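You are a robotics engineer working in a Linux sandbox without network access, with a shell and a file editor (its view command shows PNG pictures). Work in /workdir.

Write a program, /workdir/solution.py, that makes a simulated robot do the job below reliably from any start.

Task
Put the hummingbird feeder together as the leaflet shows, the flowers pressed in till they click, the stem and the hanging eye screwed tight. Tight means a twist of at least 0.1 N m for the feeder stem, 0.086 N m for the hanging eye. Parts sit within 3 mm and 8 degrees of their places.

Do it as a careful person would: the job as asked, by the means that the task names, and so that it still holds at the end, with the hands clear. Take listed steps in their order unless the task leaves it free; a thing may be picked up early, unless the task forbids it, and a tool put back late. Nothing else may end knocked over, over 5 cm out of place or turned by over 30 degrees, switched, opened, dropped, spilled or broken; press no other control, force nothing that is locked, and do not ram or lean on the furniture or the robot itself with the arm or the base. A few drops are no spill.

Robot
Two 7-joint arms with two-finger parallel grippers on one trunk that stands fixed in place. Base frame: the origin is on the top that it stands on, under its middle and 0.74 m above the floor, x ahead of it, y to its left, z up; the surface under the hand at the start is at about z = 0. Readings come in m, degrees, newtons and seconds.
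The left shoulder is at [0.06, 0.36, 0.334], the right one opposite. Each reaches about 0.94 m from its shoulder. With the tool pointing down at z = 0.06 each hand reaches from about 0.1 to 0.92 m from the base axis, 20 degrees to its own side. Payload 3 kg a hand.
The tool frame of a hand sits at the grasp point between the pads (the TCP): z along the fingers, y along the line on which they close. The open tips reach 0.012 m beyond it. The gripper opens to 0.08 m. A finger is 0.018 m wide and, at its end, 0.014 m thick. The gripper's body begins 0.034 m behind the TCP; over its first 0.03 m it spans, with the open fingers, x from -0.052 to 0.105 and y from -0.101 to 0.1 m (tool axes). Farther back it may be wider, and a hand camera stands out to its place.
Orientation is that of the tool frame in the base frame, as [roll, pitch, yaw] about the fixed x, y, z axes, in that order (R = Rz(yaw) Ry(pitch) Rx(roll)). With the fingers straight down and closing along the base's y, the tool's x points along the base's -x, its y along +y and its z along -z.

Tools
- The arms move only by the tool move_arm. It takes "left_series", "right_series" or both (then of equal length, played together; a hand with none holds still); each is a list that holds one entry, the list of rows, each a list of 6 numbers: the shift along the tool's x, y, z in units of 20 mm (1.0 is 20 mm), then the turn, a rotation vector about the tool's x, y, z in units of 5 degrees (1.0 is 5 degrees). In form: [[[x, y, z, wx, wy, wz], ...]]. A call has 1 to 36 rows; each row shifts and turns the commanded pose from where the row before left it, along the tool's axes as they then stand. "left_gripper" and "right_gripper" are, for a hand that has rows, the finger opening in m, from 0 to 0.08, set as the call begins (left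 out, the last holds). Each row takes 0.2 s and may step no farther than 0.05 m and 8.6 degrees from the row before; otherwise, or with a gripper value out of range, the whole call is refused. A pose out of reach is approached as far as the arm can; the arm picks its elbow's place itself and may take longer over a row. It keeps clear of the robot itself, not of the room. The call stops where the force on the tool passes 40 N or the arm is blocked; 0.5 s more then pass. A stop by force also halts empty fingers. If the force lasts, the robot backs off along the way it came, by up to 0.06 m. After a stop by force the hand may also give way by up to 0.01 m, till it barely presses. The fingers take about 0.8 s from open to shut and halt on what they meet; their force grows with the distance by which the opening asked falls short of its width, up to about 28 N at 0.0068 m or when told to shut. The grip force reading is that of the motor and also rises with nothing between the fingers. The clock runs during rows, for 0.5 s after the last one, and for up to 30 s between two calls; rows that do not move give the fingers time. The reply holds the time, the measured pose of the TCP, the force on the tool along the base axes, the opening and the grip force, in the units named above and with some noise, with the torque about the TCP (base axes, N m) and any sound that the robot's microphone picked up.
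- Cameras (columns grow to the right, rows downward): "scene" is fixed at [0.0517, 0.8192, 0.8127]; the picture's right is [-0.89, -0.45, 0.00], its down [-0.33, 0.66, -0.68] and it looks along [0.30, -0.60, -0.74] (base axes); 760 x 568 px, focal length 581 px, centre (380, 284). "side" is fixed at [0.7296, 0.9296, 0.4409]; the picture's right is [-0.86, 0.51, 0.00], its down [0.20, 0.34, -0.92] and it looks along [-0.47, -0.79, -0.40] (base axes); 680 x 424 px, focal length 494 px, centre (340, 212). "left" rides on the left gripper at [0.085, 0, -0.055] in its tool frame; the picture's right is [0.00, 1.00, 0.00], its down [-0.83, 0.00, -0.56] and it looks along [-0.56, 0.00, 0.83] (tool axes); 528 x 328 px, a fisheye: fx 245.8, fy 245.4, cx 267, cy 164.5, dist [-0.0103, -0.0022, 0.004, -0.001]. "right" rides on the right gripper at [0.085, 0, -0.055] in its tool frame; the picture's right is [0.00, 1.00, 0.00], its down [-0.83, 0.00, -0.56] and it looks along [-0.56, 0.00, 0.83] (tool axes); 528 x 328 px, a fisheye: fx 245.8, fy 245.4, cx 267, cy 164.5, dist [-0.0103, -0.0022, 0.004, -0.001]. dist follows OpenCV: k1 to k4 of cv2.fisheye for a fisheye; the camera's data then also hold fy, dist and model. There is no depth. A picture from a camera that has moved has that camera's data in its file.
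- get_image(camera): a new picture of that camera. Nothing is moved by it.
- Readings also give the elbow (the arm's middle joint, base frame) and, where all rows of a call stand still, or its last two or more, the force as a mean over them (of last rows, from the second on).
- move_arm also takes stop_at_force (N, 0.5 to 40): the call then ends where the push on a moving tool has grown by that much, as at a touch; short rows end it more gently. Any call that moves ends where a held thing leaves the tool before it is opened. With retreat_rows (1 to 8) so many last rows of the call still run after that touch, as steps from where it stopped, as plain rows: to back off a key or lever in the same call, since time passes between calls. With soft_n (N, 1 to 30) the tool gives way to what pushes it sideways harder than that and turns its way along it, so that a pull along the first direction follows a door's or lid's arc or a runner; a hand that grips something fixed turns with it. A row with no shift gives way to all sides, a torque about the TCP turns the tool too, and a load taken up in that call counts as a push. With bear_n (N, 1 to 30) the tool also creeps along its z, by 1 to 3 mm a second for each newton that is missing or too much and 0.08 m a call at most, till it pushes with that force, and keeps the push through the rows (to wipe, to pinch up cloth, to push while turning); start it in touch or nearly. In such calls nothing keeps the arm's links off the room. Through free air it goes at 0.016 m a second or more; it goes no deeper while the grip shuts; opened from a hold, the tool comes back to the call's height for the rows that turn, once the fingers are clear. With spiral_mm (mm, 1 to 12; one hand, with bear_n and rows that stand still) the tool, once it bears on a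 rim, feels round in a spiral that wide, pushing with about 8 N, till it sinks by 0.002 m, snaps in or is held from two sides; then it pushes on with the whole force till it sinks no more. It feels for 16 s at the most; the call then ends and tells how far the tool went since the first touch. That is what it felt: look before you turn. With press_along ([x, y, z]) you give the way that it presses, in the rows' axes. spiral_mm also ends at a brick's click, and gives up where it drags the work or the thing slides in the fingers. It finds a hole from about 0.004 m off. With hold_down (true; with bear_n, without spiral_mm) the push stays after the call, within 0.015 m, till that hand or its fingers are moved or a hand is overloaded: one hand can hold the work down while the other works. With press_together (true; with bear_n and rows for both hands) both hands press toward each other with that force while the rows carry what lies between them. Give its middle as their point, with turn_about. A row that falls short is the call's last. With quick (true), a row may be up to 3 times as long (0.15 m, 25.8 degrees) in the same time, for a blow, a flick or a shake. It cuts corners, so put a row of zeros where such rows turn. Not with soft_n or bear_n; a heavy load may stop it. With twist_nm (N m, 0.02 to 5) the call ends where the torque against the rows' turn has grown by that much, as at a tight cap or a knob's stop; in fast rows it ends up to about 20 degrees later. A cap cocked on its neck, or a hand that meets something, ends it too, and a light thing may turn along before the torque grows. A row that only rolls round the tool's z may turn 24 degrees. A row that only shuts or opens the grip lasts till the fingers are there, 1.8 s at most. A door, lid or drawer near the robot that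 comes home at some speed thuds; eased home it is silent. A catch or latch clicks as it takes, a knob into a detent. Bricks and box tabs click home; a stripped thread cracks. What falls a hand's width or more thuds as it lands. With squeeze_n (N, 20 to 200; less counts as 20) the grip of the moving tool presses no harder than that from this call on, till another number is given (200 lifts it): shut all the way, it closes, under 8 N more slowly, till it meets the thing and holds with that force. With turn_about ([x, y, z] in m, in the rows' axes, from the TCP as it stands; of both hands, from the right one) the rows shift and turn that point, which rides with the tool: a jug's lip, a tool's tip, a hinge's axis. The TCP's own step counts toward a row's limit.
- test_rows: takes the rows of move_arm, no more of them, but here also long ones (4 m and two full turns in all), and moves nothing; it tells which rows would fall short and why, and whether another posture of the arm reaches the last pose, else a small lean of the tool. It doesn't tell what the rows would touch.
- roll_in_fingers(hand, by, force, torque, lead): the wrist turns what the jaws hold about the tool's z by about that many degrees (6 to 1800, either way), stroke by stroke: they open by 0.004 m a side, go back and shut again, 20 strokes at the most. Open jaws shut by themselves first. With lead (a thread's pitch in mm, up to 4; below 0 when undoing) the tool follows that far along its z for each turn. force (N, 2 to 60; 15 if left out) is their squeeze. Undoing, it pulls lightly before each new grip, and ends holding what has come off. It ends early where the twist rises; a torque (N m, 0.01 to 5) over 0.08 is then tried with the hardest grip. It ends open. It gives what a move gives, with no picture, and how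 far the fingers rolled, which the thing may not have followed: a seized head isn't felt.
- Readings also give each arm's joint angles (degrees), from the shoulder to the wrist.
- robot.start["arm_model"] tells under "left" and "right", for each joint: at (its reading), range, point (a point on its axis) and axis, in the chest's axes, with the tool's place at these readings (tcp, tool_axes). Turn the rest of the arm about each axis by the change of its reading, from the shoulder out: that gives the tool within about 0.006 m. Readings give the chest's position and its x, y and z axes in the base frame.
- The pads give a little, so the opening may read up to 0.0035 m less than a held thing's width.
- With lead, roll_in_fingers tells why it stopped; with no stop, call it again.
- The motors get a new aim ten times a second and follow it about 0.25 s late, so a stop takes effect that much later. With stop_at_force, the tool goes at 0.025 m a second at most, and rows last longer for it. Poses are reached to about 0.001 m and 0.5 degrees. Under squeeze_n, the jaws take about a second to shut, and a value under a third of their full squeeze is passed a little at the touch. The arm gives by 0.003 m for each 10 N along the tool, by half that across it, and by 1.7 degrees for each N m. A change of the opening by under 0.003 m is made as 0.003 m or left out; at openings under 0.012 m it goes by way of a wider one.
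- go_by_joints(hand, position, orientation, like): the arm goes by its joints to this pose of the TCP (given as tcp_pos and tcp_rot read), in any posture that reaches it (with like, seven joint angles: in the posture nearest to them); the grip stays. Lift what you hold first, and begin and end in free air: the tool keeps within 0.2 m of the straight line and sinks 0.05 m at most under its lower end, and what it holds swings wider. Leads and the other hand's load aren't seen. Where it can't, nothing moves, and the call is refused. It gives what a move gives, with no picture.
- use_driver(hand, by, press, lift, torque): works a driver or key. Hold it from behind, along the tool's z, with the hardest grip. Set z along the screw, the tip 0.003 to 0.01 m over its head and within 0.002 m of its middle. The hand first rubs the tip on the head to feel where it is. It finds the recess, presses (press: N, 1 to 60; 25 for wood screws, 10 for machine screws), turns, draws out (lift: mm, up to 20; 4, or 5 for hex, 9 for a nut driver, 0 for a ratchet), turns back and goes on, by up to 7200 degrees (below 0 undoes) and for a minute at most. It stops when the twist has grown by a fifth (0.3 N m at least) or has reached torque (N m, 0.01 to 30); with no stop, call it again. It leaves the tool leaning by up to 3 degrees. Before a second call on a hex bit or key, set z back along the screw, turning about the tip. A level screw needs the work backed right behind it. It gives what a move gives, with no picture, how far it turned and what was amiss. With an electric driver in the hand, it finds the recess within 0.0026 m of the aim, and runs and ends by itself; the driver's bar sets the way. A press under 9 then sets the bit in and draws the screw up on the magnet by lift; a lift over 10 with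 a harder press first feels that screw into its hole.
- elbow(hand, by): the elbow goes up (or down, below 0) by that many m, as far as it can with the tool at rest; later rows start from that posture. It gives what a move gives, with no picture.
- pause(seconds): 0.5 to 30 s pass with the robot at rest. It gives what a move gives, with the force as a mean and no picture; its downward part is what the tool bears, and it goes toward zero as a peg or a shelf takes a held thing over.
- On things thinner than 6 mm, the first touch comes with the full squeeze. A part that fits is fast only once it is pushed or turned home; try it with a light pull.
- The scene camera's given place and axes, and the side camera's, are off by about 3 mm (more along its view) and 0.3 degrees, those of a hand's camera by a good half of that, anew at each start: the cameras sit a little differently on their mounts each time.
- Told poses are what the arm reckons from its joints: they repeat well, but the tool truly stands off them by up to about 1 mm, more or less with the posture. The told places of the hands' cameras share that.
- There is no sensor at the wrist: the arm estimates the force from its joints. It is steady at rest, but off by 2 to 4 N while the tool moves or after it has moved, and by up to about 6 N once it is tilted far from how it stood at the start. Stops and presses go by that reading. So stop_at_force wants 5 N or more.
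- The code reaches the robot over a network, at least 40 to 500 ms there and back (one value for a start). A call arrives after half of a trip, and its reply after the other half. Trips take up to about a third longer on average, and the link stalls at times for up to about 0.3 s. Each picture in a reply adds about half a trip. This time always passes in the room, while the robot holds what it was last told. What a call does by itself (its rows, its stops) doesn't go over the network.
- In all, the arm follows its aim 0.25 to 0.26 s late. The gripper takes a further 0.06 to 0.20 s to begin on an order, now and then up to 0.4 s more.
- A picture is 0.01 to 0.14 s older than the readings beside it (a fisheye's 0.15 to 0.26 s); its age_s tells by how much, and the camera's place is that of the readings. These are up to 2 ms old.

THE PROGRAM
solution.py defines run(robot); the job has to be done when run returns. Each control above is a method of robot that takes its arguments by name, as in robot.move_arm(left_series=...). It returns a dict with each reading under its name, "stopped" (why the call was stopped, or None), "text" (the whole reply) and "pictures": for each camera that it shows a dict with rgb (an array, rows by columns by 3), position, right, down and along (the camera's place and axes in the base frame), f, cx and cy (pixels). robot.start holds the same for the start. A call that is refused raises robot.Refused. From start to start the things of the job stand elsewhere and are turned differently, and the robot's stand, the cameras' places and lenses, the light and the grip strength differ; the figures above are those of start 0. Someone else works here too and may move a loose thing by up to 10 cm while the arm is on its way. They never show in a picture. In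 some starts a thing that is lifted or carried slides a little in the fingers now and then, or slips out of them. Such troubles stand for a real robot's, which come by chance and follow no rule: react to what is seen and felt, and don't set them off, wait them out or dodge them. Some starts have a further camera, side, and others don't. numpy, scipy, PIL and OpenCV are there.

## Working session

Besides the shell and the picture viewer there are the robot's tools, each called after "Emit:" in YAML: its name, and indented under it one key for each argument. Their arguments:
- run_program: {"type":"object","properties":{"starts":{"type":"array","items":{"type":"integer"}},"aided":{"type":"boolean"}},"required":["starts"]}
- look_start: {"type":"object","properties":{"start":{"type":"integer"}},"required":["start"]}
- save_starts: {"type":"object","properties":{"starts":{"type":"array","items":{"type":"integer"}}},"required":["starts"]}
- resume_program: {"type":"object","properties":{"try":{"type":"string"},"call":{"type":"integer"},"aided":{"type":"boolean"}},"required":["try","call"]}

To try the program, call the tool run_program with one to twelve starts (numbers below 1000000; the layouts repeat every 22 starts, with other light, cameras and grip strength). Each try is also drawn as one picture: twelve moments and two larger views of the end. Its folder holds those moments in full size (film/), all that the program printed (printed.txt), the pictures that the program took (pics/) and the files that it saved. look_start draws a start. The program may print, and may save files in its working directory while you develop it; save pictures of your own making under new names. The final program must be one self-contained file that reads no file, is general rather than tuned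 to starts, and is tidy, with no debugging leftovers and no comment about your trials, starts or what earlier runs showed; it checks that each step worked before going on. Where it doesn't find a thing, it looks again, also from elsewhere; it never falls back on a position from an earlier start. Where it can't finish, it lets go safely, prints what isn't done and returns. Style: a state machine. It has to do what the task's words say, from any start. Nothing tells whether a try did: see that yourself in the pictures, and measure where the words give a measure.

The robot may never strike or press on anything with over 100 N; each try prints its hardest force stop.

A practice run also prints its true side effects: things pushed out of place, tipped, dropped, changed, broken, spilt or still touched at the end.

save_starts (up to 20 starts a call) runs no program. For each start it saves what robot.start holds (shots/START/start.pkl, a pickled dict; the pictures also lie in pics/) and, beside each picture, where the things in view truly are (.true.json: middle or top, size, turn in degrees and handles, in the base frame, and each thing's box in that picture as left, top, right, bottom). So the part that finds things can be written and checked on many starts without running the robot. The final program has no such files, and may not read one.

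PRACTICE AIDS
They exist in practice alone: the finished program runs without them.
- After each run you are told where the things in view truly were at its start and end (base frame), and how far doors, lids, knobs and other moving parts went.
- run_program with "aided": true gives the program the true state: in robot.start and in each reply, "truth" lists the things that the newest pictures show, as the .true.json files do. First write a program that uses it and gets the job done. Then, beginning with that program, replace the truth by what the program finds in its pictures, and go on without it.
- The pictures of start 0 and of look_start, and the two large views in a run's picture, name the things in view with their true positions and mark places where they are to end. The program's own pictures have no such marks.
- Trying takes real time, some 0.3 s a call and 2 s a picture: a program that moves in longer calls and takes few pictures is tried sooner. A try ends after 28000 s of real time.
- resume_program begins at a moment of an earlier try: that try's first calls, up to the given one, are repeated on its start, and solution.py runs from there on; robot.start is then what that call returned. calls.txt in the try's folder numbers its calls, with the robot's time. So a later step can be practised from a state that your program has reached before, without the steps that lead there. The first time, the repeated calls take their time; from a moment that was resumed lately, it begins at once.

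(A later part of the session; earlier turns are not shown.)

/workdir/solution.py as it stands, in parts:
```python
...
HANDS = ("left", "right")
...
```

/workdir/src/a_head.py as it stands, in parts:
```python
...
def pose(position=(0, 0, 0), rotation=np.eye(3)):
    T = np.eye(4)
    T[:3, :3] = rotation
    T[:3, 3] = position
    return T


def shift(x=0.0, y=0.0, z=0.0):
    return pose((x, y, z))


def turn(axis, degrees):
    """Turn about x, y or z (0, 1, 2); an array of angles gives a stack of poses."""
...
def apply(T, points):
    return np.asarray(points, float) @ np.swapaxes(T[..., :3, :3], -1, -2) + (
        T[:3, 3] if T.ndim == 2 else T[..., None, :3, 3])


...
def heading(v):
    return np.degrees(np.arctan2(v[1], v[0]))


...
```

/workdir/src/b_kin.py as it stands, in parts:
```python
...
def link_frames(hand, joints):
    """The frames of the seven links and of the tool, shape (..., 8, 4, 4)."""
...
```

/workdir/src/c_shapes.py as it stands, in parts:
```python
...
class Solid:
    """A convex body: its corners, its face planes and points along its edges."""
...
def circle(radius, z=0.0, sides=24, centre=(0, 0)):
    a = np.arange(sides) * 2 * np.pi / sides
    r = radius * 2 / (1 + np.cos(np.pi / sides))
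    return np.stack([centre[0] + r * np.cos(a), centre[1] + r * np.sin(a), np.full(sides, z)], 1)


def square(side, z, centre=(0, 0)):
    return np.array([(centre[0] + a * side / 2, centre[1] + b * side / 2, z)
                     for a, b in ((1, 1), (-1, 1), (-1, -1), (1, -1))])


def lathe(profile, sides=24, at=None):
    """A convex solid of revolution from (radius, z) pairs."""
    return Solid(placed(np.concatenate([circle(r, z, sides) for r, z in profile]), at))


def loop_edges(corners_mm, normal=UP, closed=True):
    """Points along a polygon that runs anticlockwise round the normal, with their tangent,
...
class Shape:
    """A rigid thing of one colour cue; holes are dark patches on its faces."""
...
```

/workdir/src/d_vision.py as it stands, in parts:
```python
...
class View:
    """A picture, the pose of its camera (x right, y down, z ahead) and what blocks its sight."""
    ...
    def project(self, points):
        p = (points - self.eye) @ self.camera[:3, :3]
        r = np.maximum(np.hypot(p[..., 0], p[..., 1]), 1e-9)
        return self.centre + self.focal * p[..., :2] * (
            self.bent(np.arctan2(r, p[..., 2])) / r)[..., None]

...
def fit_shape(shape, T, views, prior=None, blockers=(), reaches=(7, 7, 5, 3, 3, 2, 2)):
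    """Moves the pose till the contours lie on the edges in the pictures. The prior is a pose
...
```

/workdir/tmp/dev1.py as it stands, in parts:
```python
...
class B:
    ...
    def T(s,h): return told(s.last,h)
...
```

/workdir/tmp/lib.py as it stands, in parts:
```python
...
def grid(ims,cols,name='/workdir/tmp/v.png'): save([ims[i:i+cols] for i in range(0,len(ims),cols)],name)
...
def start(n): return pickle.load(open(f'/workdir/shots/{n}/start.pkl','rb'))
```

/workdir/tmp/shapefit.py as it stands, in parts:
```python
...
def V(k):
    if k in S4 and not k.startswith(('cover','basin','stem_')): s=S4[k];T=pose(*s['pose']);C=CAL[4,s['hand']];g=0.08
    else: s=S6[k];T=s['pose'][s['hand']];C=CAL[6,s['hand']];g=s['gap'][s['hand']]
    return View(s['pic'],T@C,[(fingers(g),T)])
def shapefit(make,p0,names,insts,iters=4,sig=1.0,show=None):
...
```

View /workdir/start0/pics/000_scene.png

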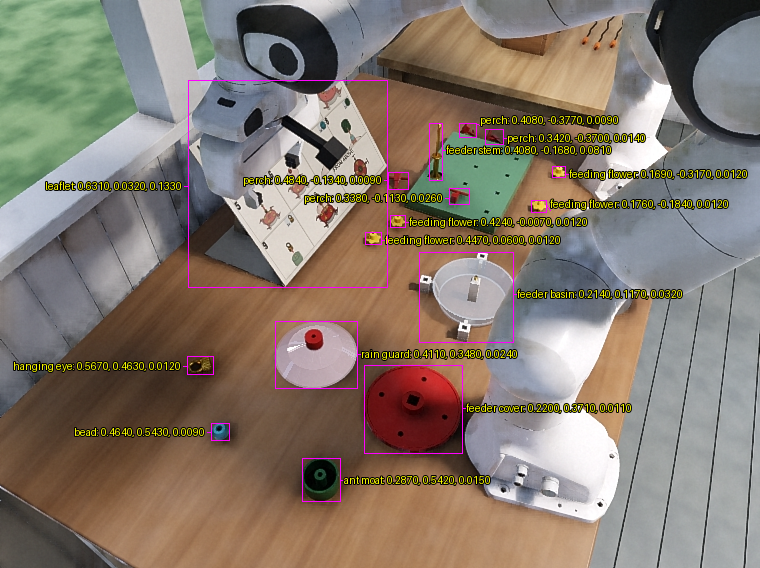

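```bash
cd /workdir; cat > tmp/t3.py <<'E'
exec(open('tmp/shapefit.py').read())
ims=[(255*(V(k).rgb/255)**0.8).astype(np.uint8) for k in ['basin_%d'%i for i in range(9)]+['socket_%d'%i for i in range(3)]]
grid(ims,3)
E
python tmp/t3.py
```

```text
(no output)
```

View /workdir/tmp/v.png

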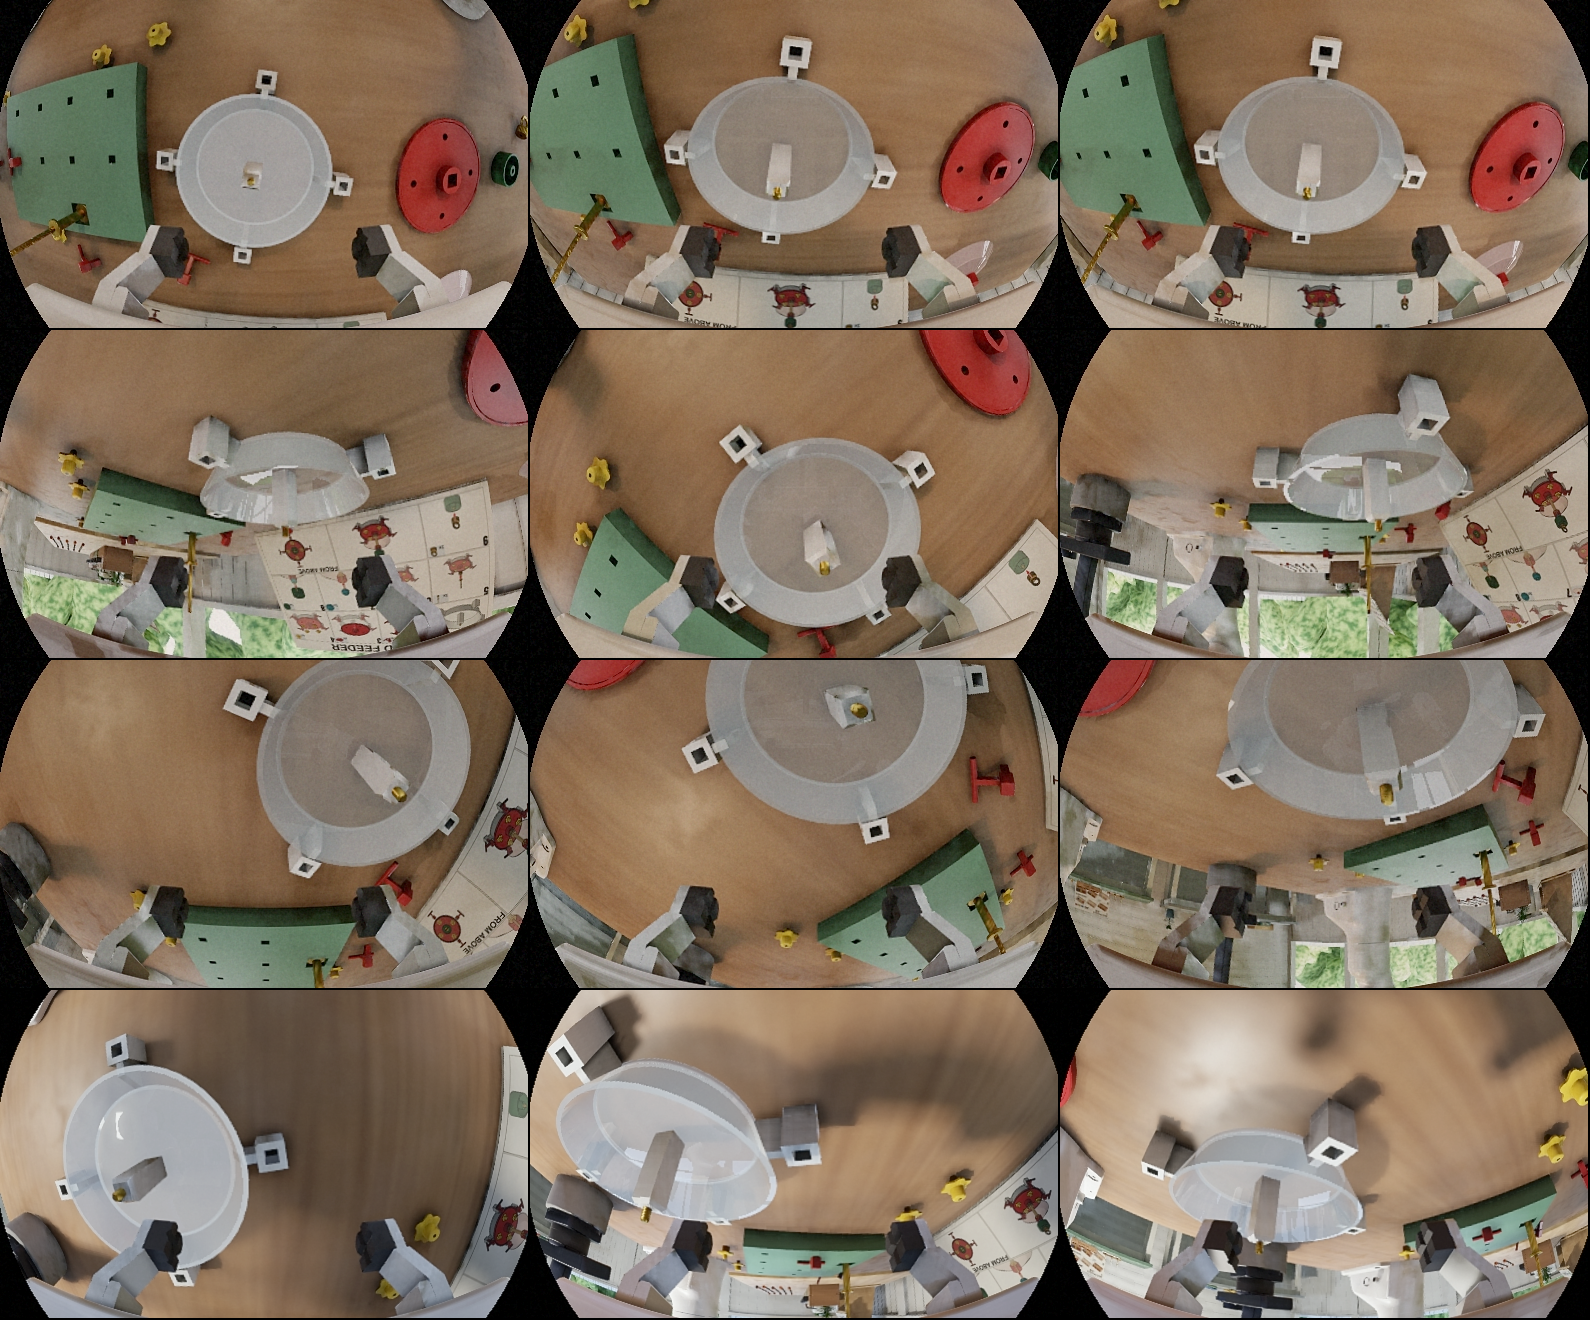

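```bash
cd /workdir; cat > tmp/t3.py <<'E'
exec(open('tmp/shapefit.py').read())
def basin(r0,r1,rim,SR,sw,st,hw,pw,pt,rw): return Shape("pale", [
    lathe([(r0, 0), (r1, rim)], 48),
    *(box((SR - sw, SR + sw), (-sw, sw), (0, st), Q) for Q in QUARTERS),
    *(box((60, SR - sw), (-rw, rw), (2, st - 8), Q) for Q in QUARTERS),
    box((-pw, pw), (-pw, pw), (rim, pt))],
    [loop_edges(apply(Q, square(hw, st, (SR, 0)))) for Q in QUARTERS], 20)
p0=[60,75,32,90,9,28,9,8,54,3]
B=basin(*p0)
for ks,T0 in [(['basin_0'],(0.342,0.072)),(['basin_1'],(0.342,0.072)),(['basin_3'],(0.342,0.072)),(['basin_4'],(0.373,0.064)),(['basin_5'],(0.373,0.064)),(['basin_6'],(0.39,0.03)),(['basin_7'],(0.39,0.03)),(['basin_8'],(0.39,0.03))]:
    v=[V(k) for k in ks]
    fs=[fit_shape(B,T,v,(T,np.eye(3),(0.03,0.03,0.0001,0.05,0.05,30)),reaches=(12,12,7,7,5,3,2)) for T in [pose([T0[0]+a,T0[1]+b,0])@turn(2,y) for y in range(0,90,15) for a in(-.015,0,.015) for b in(-.015,0,.015)]]
    f=max(fs,key=lambda f:f.support); print(ks,f.T[:3,3],heading(f.T[:3,0]),f.support)
ims=[]
for k,c in [('basin_4',(740-530,442-330)),('basin_4',(820-530,555-330)),('basin_6',(245,698-660)),('basin_6',(385,780-660)),('socket_0',(270,1155-990)),('socket_1',(800-530,1135-990)),('socket_1',(655-530,1180-990)),('socket_2',(1330-1060,1135-990)),('basin_3',(210,445-330)),('basin_7',(852-530,708-660))]:
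    im=V(k).rgb; c=np.array(c); M=np.array([[4,0,160-4*c[0]],[0,4,160-4*c[1]]],float)
    ims.append(cv2.warpAffine(im.astype(np.uint8),M,(320,320),flags=cv2.INTER_CUBIC))
grid(ims,5)
E
time python tmp/t3.py
```

```text
['basin_0'] [0.353 0.057 0.   ] -8.17591353909645 0.8350877192982457
['basin_1'] [0.354 0.057 0.   ] -8.275156213378716 0.852994555353902
['basin_3'] [0.381 0.053 0.   ] -7.280844023781088 0.592741935483871
['basin_4'] [0.381 0.054 0.   ] -7.479878902948354 0.7614314115308151
['basin_5'] [ 0.38   0.055 -0.   ] -7.512119640424455 0.7443762781186094
['basin_6'] [0.392 0.016 0.   ] 30.922191472047636 0.09126984126984126
['basin_7'] [0.367 0.029 0.   ] 44.98084496475428 0.058161350844277676
['basin_8'] [0.401 0.07  0.   ] -3.3601352301313923 0.09645669291338582
real	0m19.005s
user	0m19.122s
sys	0m0.092s
```

View /workdir/tmp/v.png

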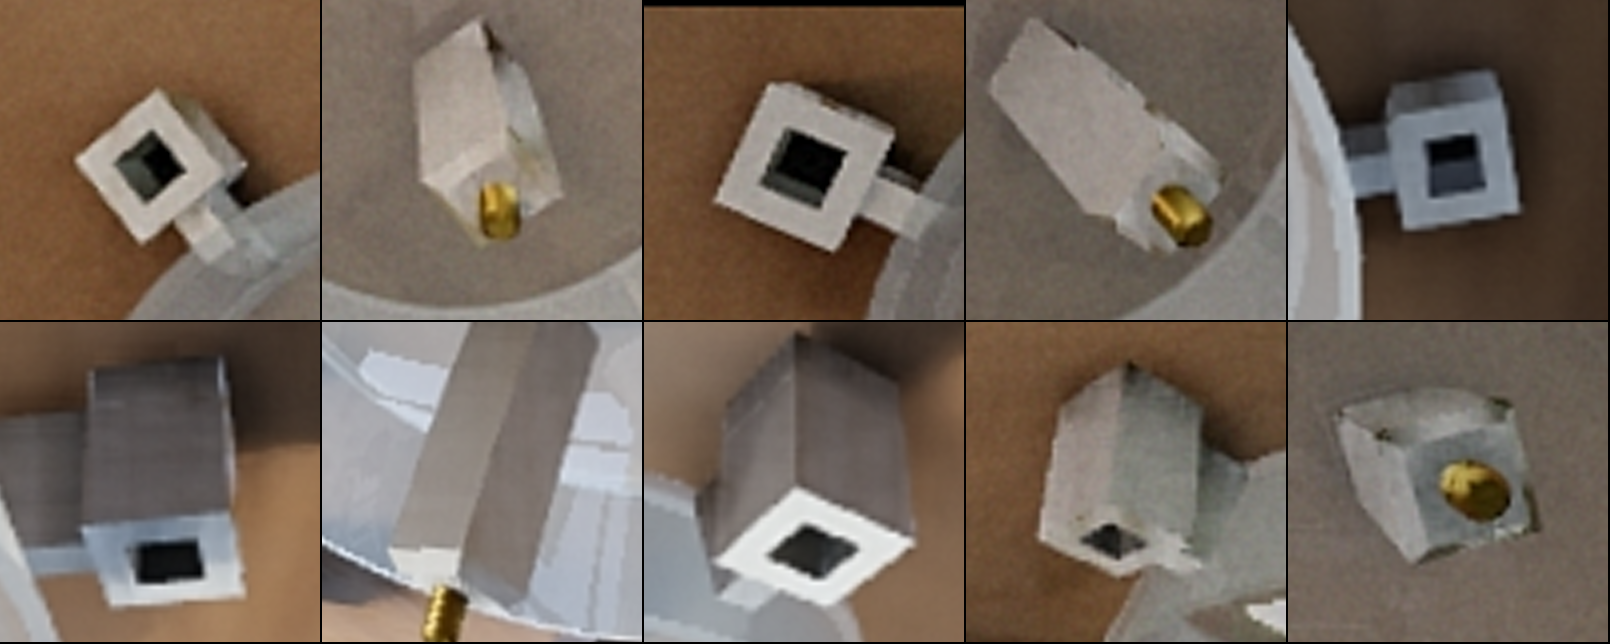

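```bash
cd /workdir; cat > tmp/t3.py <<'E'
exec(open('tmp/shapefit.py').read())
def basin(r0,r1,rim,SR,sw,st,hw,rw,rz): return Shape("pale", [
    lathe([(r0, 0), (r1, rim)], 64),
    *(box((SR - sw, SR + sw), (-sw, sw), (0, st), Q) for Q in QUARTERS),
    *(box((50, SR - sw), (-rw, rw), (2, rz), Q) for Q in QUARTERS)],
    [loop_edges(apply(Q, square(hw, st, (SR, 0)))) for Q in QUARTERS], 20)
p0=[60,75,32,90,9,28,9,3,20]
def I(T,ks): return (T,[V(k) for k in ks],(T,np.eye(3),(0.03,0.03,0.0001,0.05,0.05,30)))
ims=shapefit(basin,p0,'r0 r1 rim SR sw st hw rw rz',[I(pose([0.3535,0.057,0])@turn(2,-8.2),['basin_0','basin_1']),I(pose([0.381,0.054,0])@turn(2,-7.4),['basin_3','basin_4','basin_5']),I(pose([0.214,0.117,0])@turn(2,-170),['socket_0','socket_1','socket_2','socket_3'])],iters=6,sig=2)
grid([cv2.resize(i,(400,400)) for i in ims],4)
E
time python tmp/t3.py
```

```text
inst 0 [353.51   57.139   0.18 ] tilt 0.0 yaw -8.2 sup 0.93
inst 1 [380.884  53.888   0.143] tilt 0.1 yaw -7.5 sup 0.71
inst 2 [213.673 116.737   0.248] tilt 0.0 yaw -170.2 sup 0.77
r0=63.01(0.10) r1=75.10(0.07) rim=33.53(0.09) SR=90.14(0.08) sw=9.01(0.02) st=27.72(0.08) hw=8.73(0.07) rw=3.31(0.08) rz=25.54(0.17) | med res 0.18 px, view offs 0.24
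real	0m7.775s
user	0m8.462s
sys	0m0.148s
```

View /workdir/tmp/v.png

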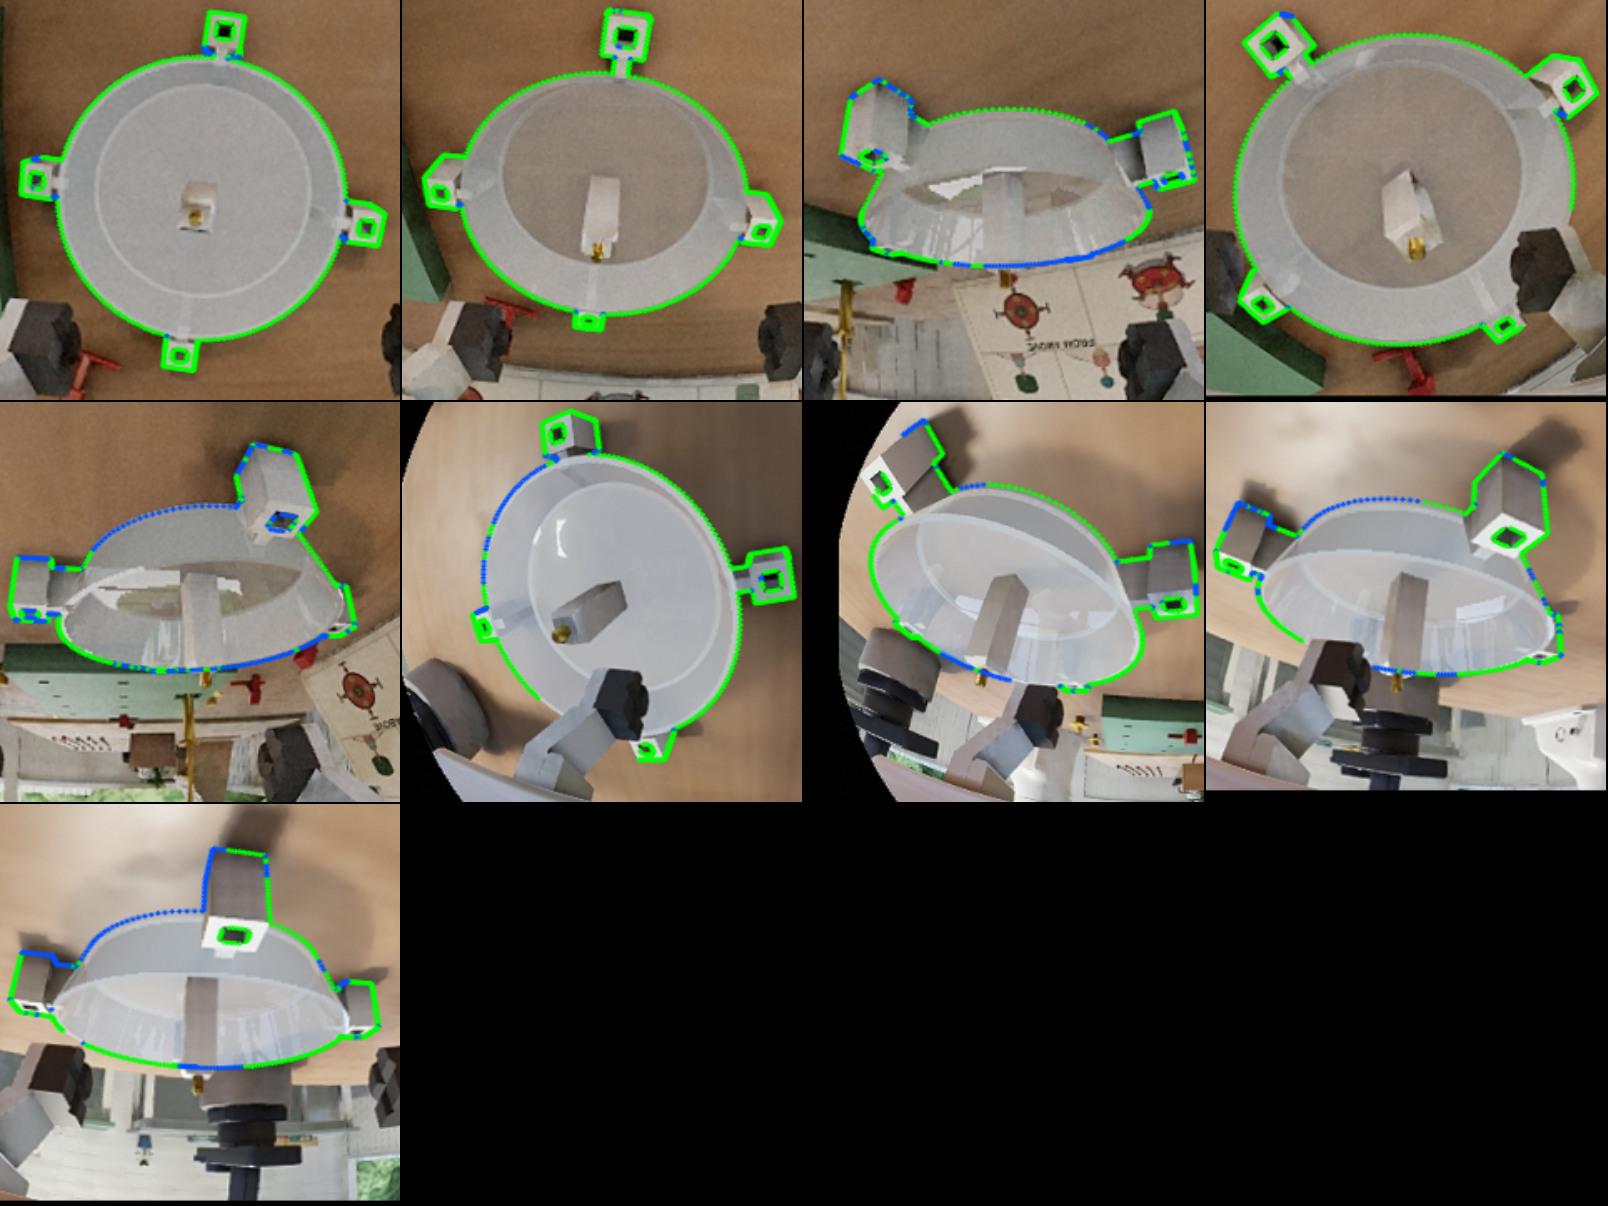

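```bash
cd /workdir
cat > tmp/t4.py <<'E'
exec(open('tmp/lib.py').read())
SP={0:[(0,-.08,0,.06),(0,-.03,0,.06),(0,0,-.12,.06),(0,0,-.17,.06)],
1:[(0,0,.03,.06),(0,0,.08,.06),(0,-.12,0,.06),(0,-.17,0,.06)],
2:[(0,0,-.06,.05),(0,0,-.1,.06),(.08,.06,0,.055),(.08,.02,0,.055)],
3:[(0,0,.02,.055),(0,0,.06,.055),(-.08,.095,0,.06),(-.08,.06,0,.055)],
4:[(0,.055,0,.06),(0,.075,0,.06),(0,0,-.22,.06),(0,.05,-.18,.05),(0,.08,-.14,.033),(0,.085,-.11,.033),(0,.09,-.08,.033),(0,.095,-.05,.033)],
5:[(0,0,0,.05),(.08,.03,0,.052),(.08,-.01,0,.05)],
6:[(0,0,.07,.05),(.02,.04,.08,.025),(.04,.02,.08,.025),(.04,.06,.085,.02),(.06,.04,.085,.02)]}
ims=[]
for n,c in [(0,'side'),(3,'scene'),(8,'scene'),(12,'scene'),(4,'side'),(9,'scene')]:
    s=start(n)
    if c not in s['pictures']: c='scene'
    v=View(s['pictures'][c]); im=v.rgb.astype(np.uint8).copy()
    for h in HANDS:
        F=link_frames(h,s[h+'_joint angles'])
        for i,L in SP.items():
            for p in L:
                for m,col in ((1,(0,255,0)),):
                    p2=np.array(p[:3])
                    if h=='left':
                        # true geometry is not mirrored: flip the lateral axis
                        lat={0:1,1:2,2:1,3:2,4:1,5:2,6:1}[i]
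                        p2=p2*np.array([1,-1,1]); p2[lat]*=-1
                    P=apply(F[i],p2); d=(P-v.eye)@v.camera[:3,2]
                    if d>0.1: cv2.circle(im,tuple(v.project(P).round().astype(int)),int(p[3]*v.focal[0]/d),col,1)
    ims.append(im)
grid(ims,2)
E
python tmp/t4.py
```

```text
(no output)
```

View /workdir/tmp/v.png

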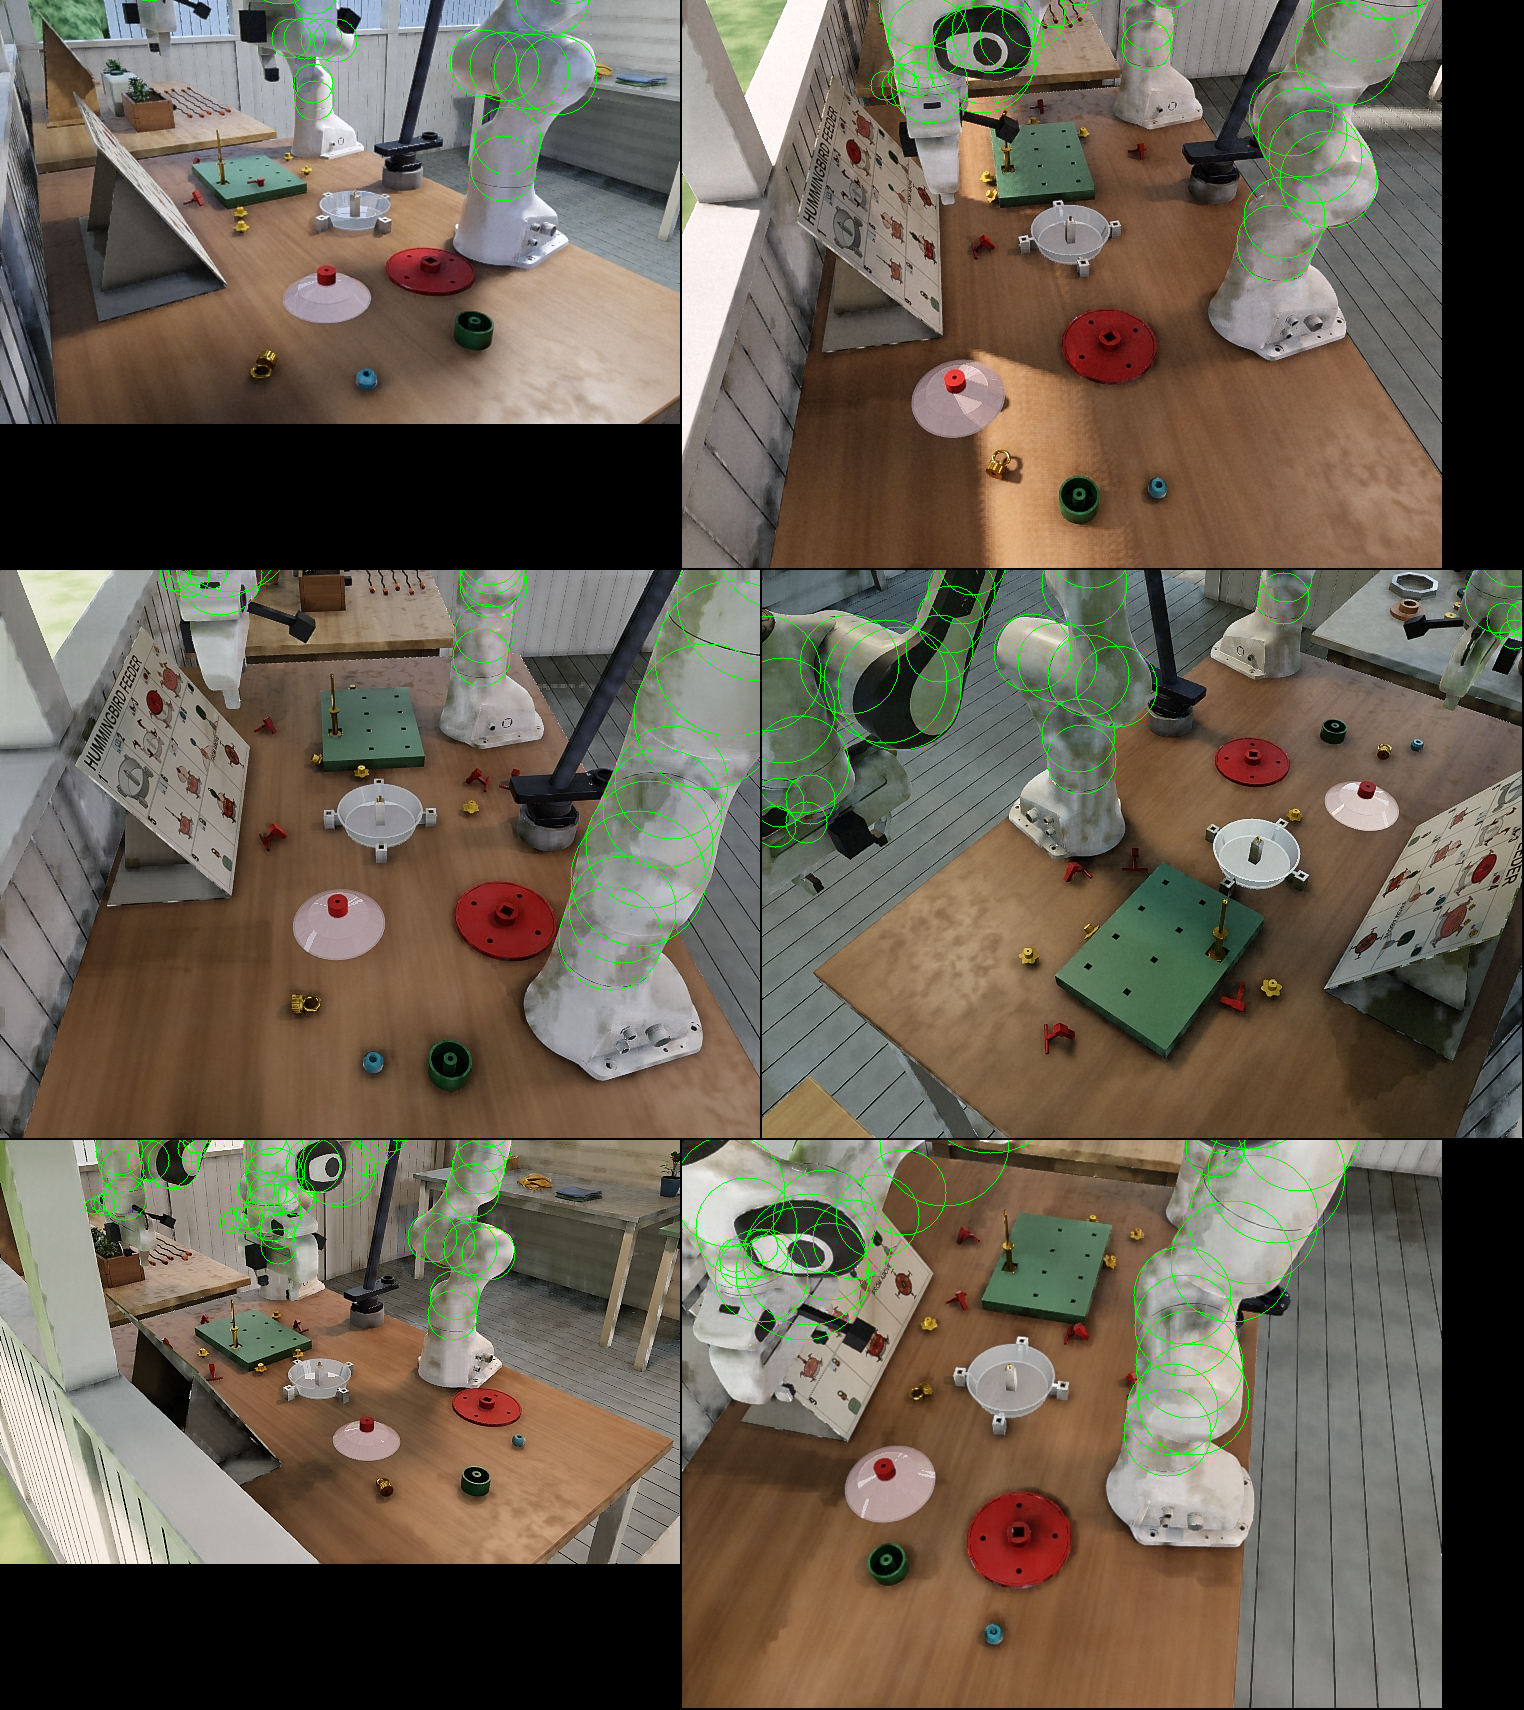

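```bash
cd /workdir; cat > tmp/t5.py <<'E'
exec(open('tmp/lib.py').read())
def wire(im,v,solid,T=np.eye(4),col=(0,255,0)):
    P=apply(T,solid.edges[:,0]); uv=v.project(P)
    for p in uv[(P-v.eye)@v.camera[:3,2]>0.05]: cv2.circle(im,tuple((p*16).round().astype(int)),8,col,-1,cv2.LINE_AA,4)
POLE=[lathe([(52,0),(52,48)],12),box((-90,55),(-35,35),(48,105)),Solid(np.concatenate([circle(18,100,8),circle(18,800,8,(-130,0))]))]
FOOT=[Solid([(x,s*y,z) for s in(-1,1) for x,y,z in((72,30,0),(50,62,0),(0,85,0),(-110,97,0),(-155,70,0),(-155,70,15),(-110,97,15),(-110,60,85),(72,25,60),(40,60,60),(0,75,60),(55,22,142),(22,55,142),(-22,55,142),(-55,22,142))])]
LEAF=LEAFLET.solids
ims=[]
for n,c in [(0,'side'),(8,'scene'),(12,'scene'),(4,'side')]:
    s=start(n); v=View(s['pictures'][c]); im=v.rgb.astype(np.uint8).copy()
    for so in POLE: wire(im,v,so)
    for y in(-.36,.36): wire(im,v,FOOT[0],shift(0.06,y),(255,0,255))
    th=json.load(open(f'shots/{n}/pics/000_{c}.true.json'))['things']
    L=[t for t in th if t['name']=='leaflet'][0]
    wire(im,v,LEAF[0],pose([*L['centre'][:2],0])@turn(2,L['yaw']+90)@shift(-0.0965),(0,0,255))
    ims.append(im)
grid(ims,2)
E
python tmp/t5.py
```

```text
(no output)
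```

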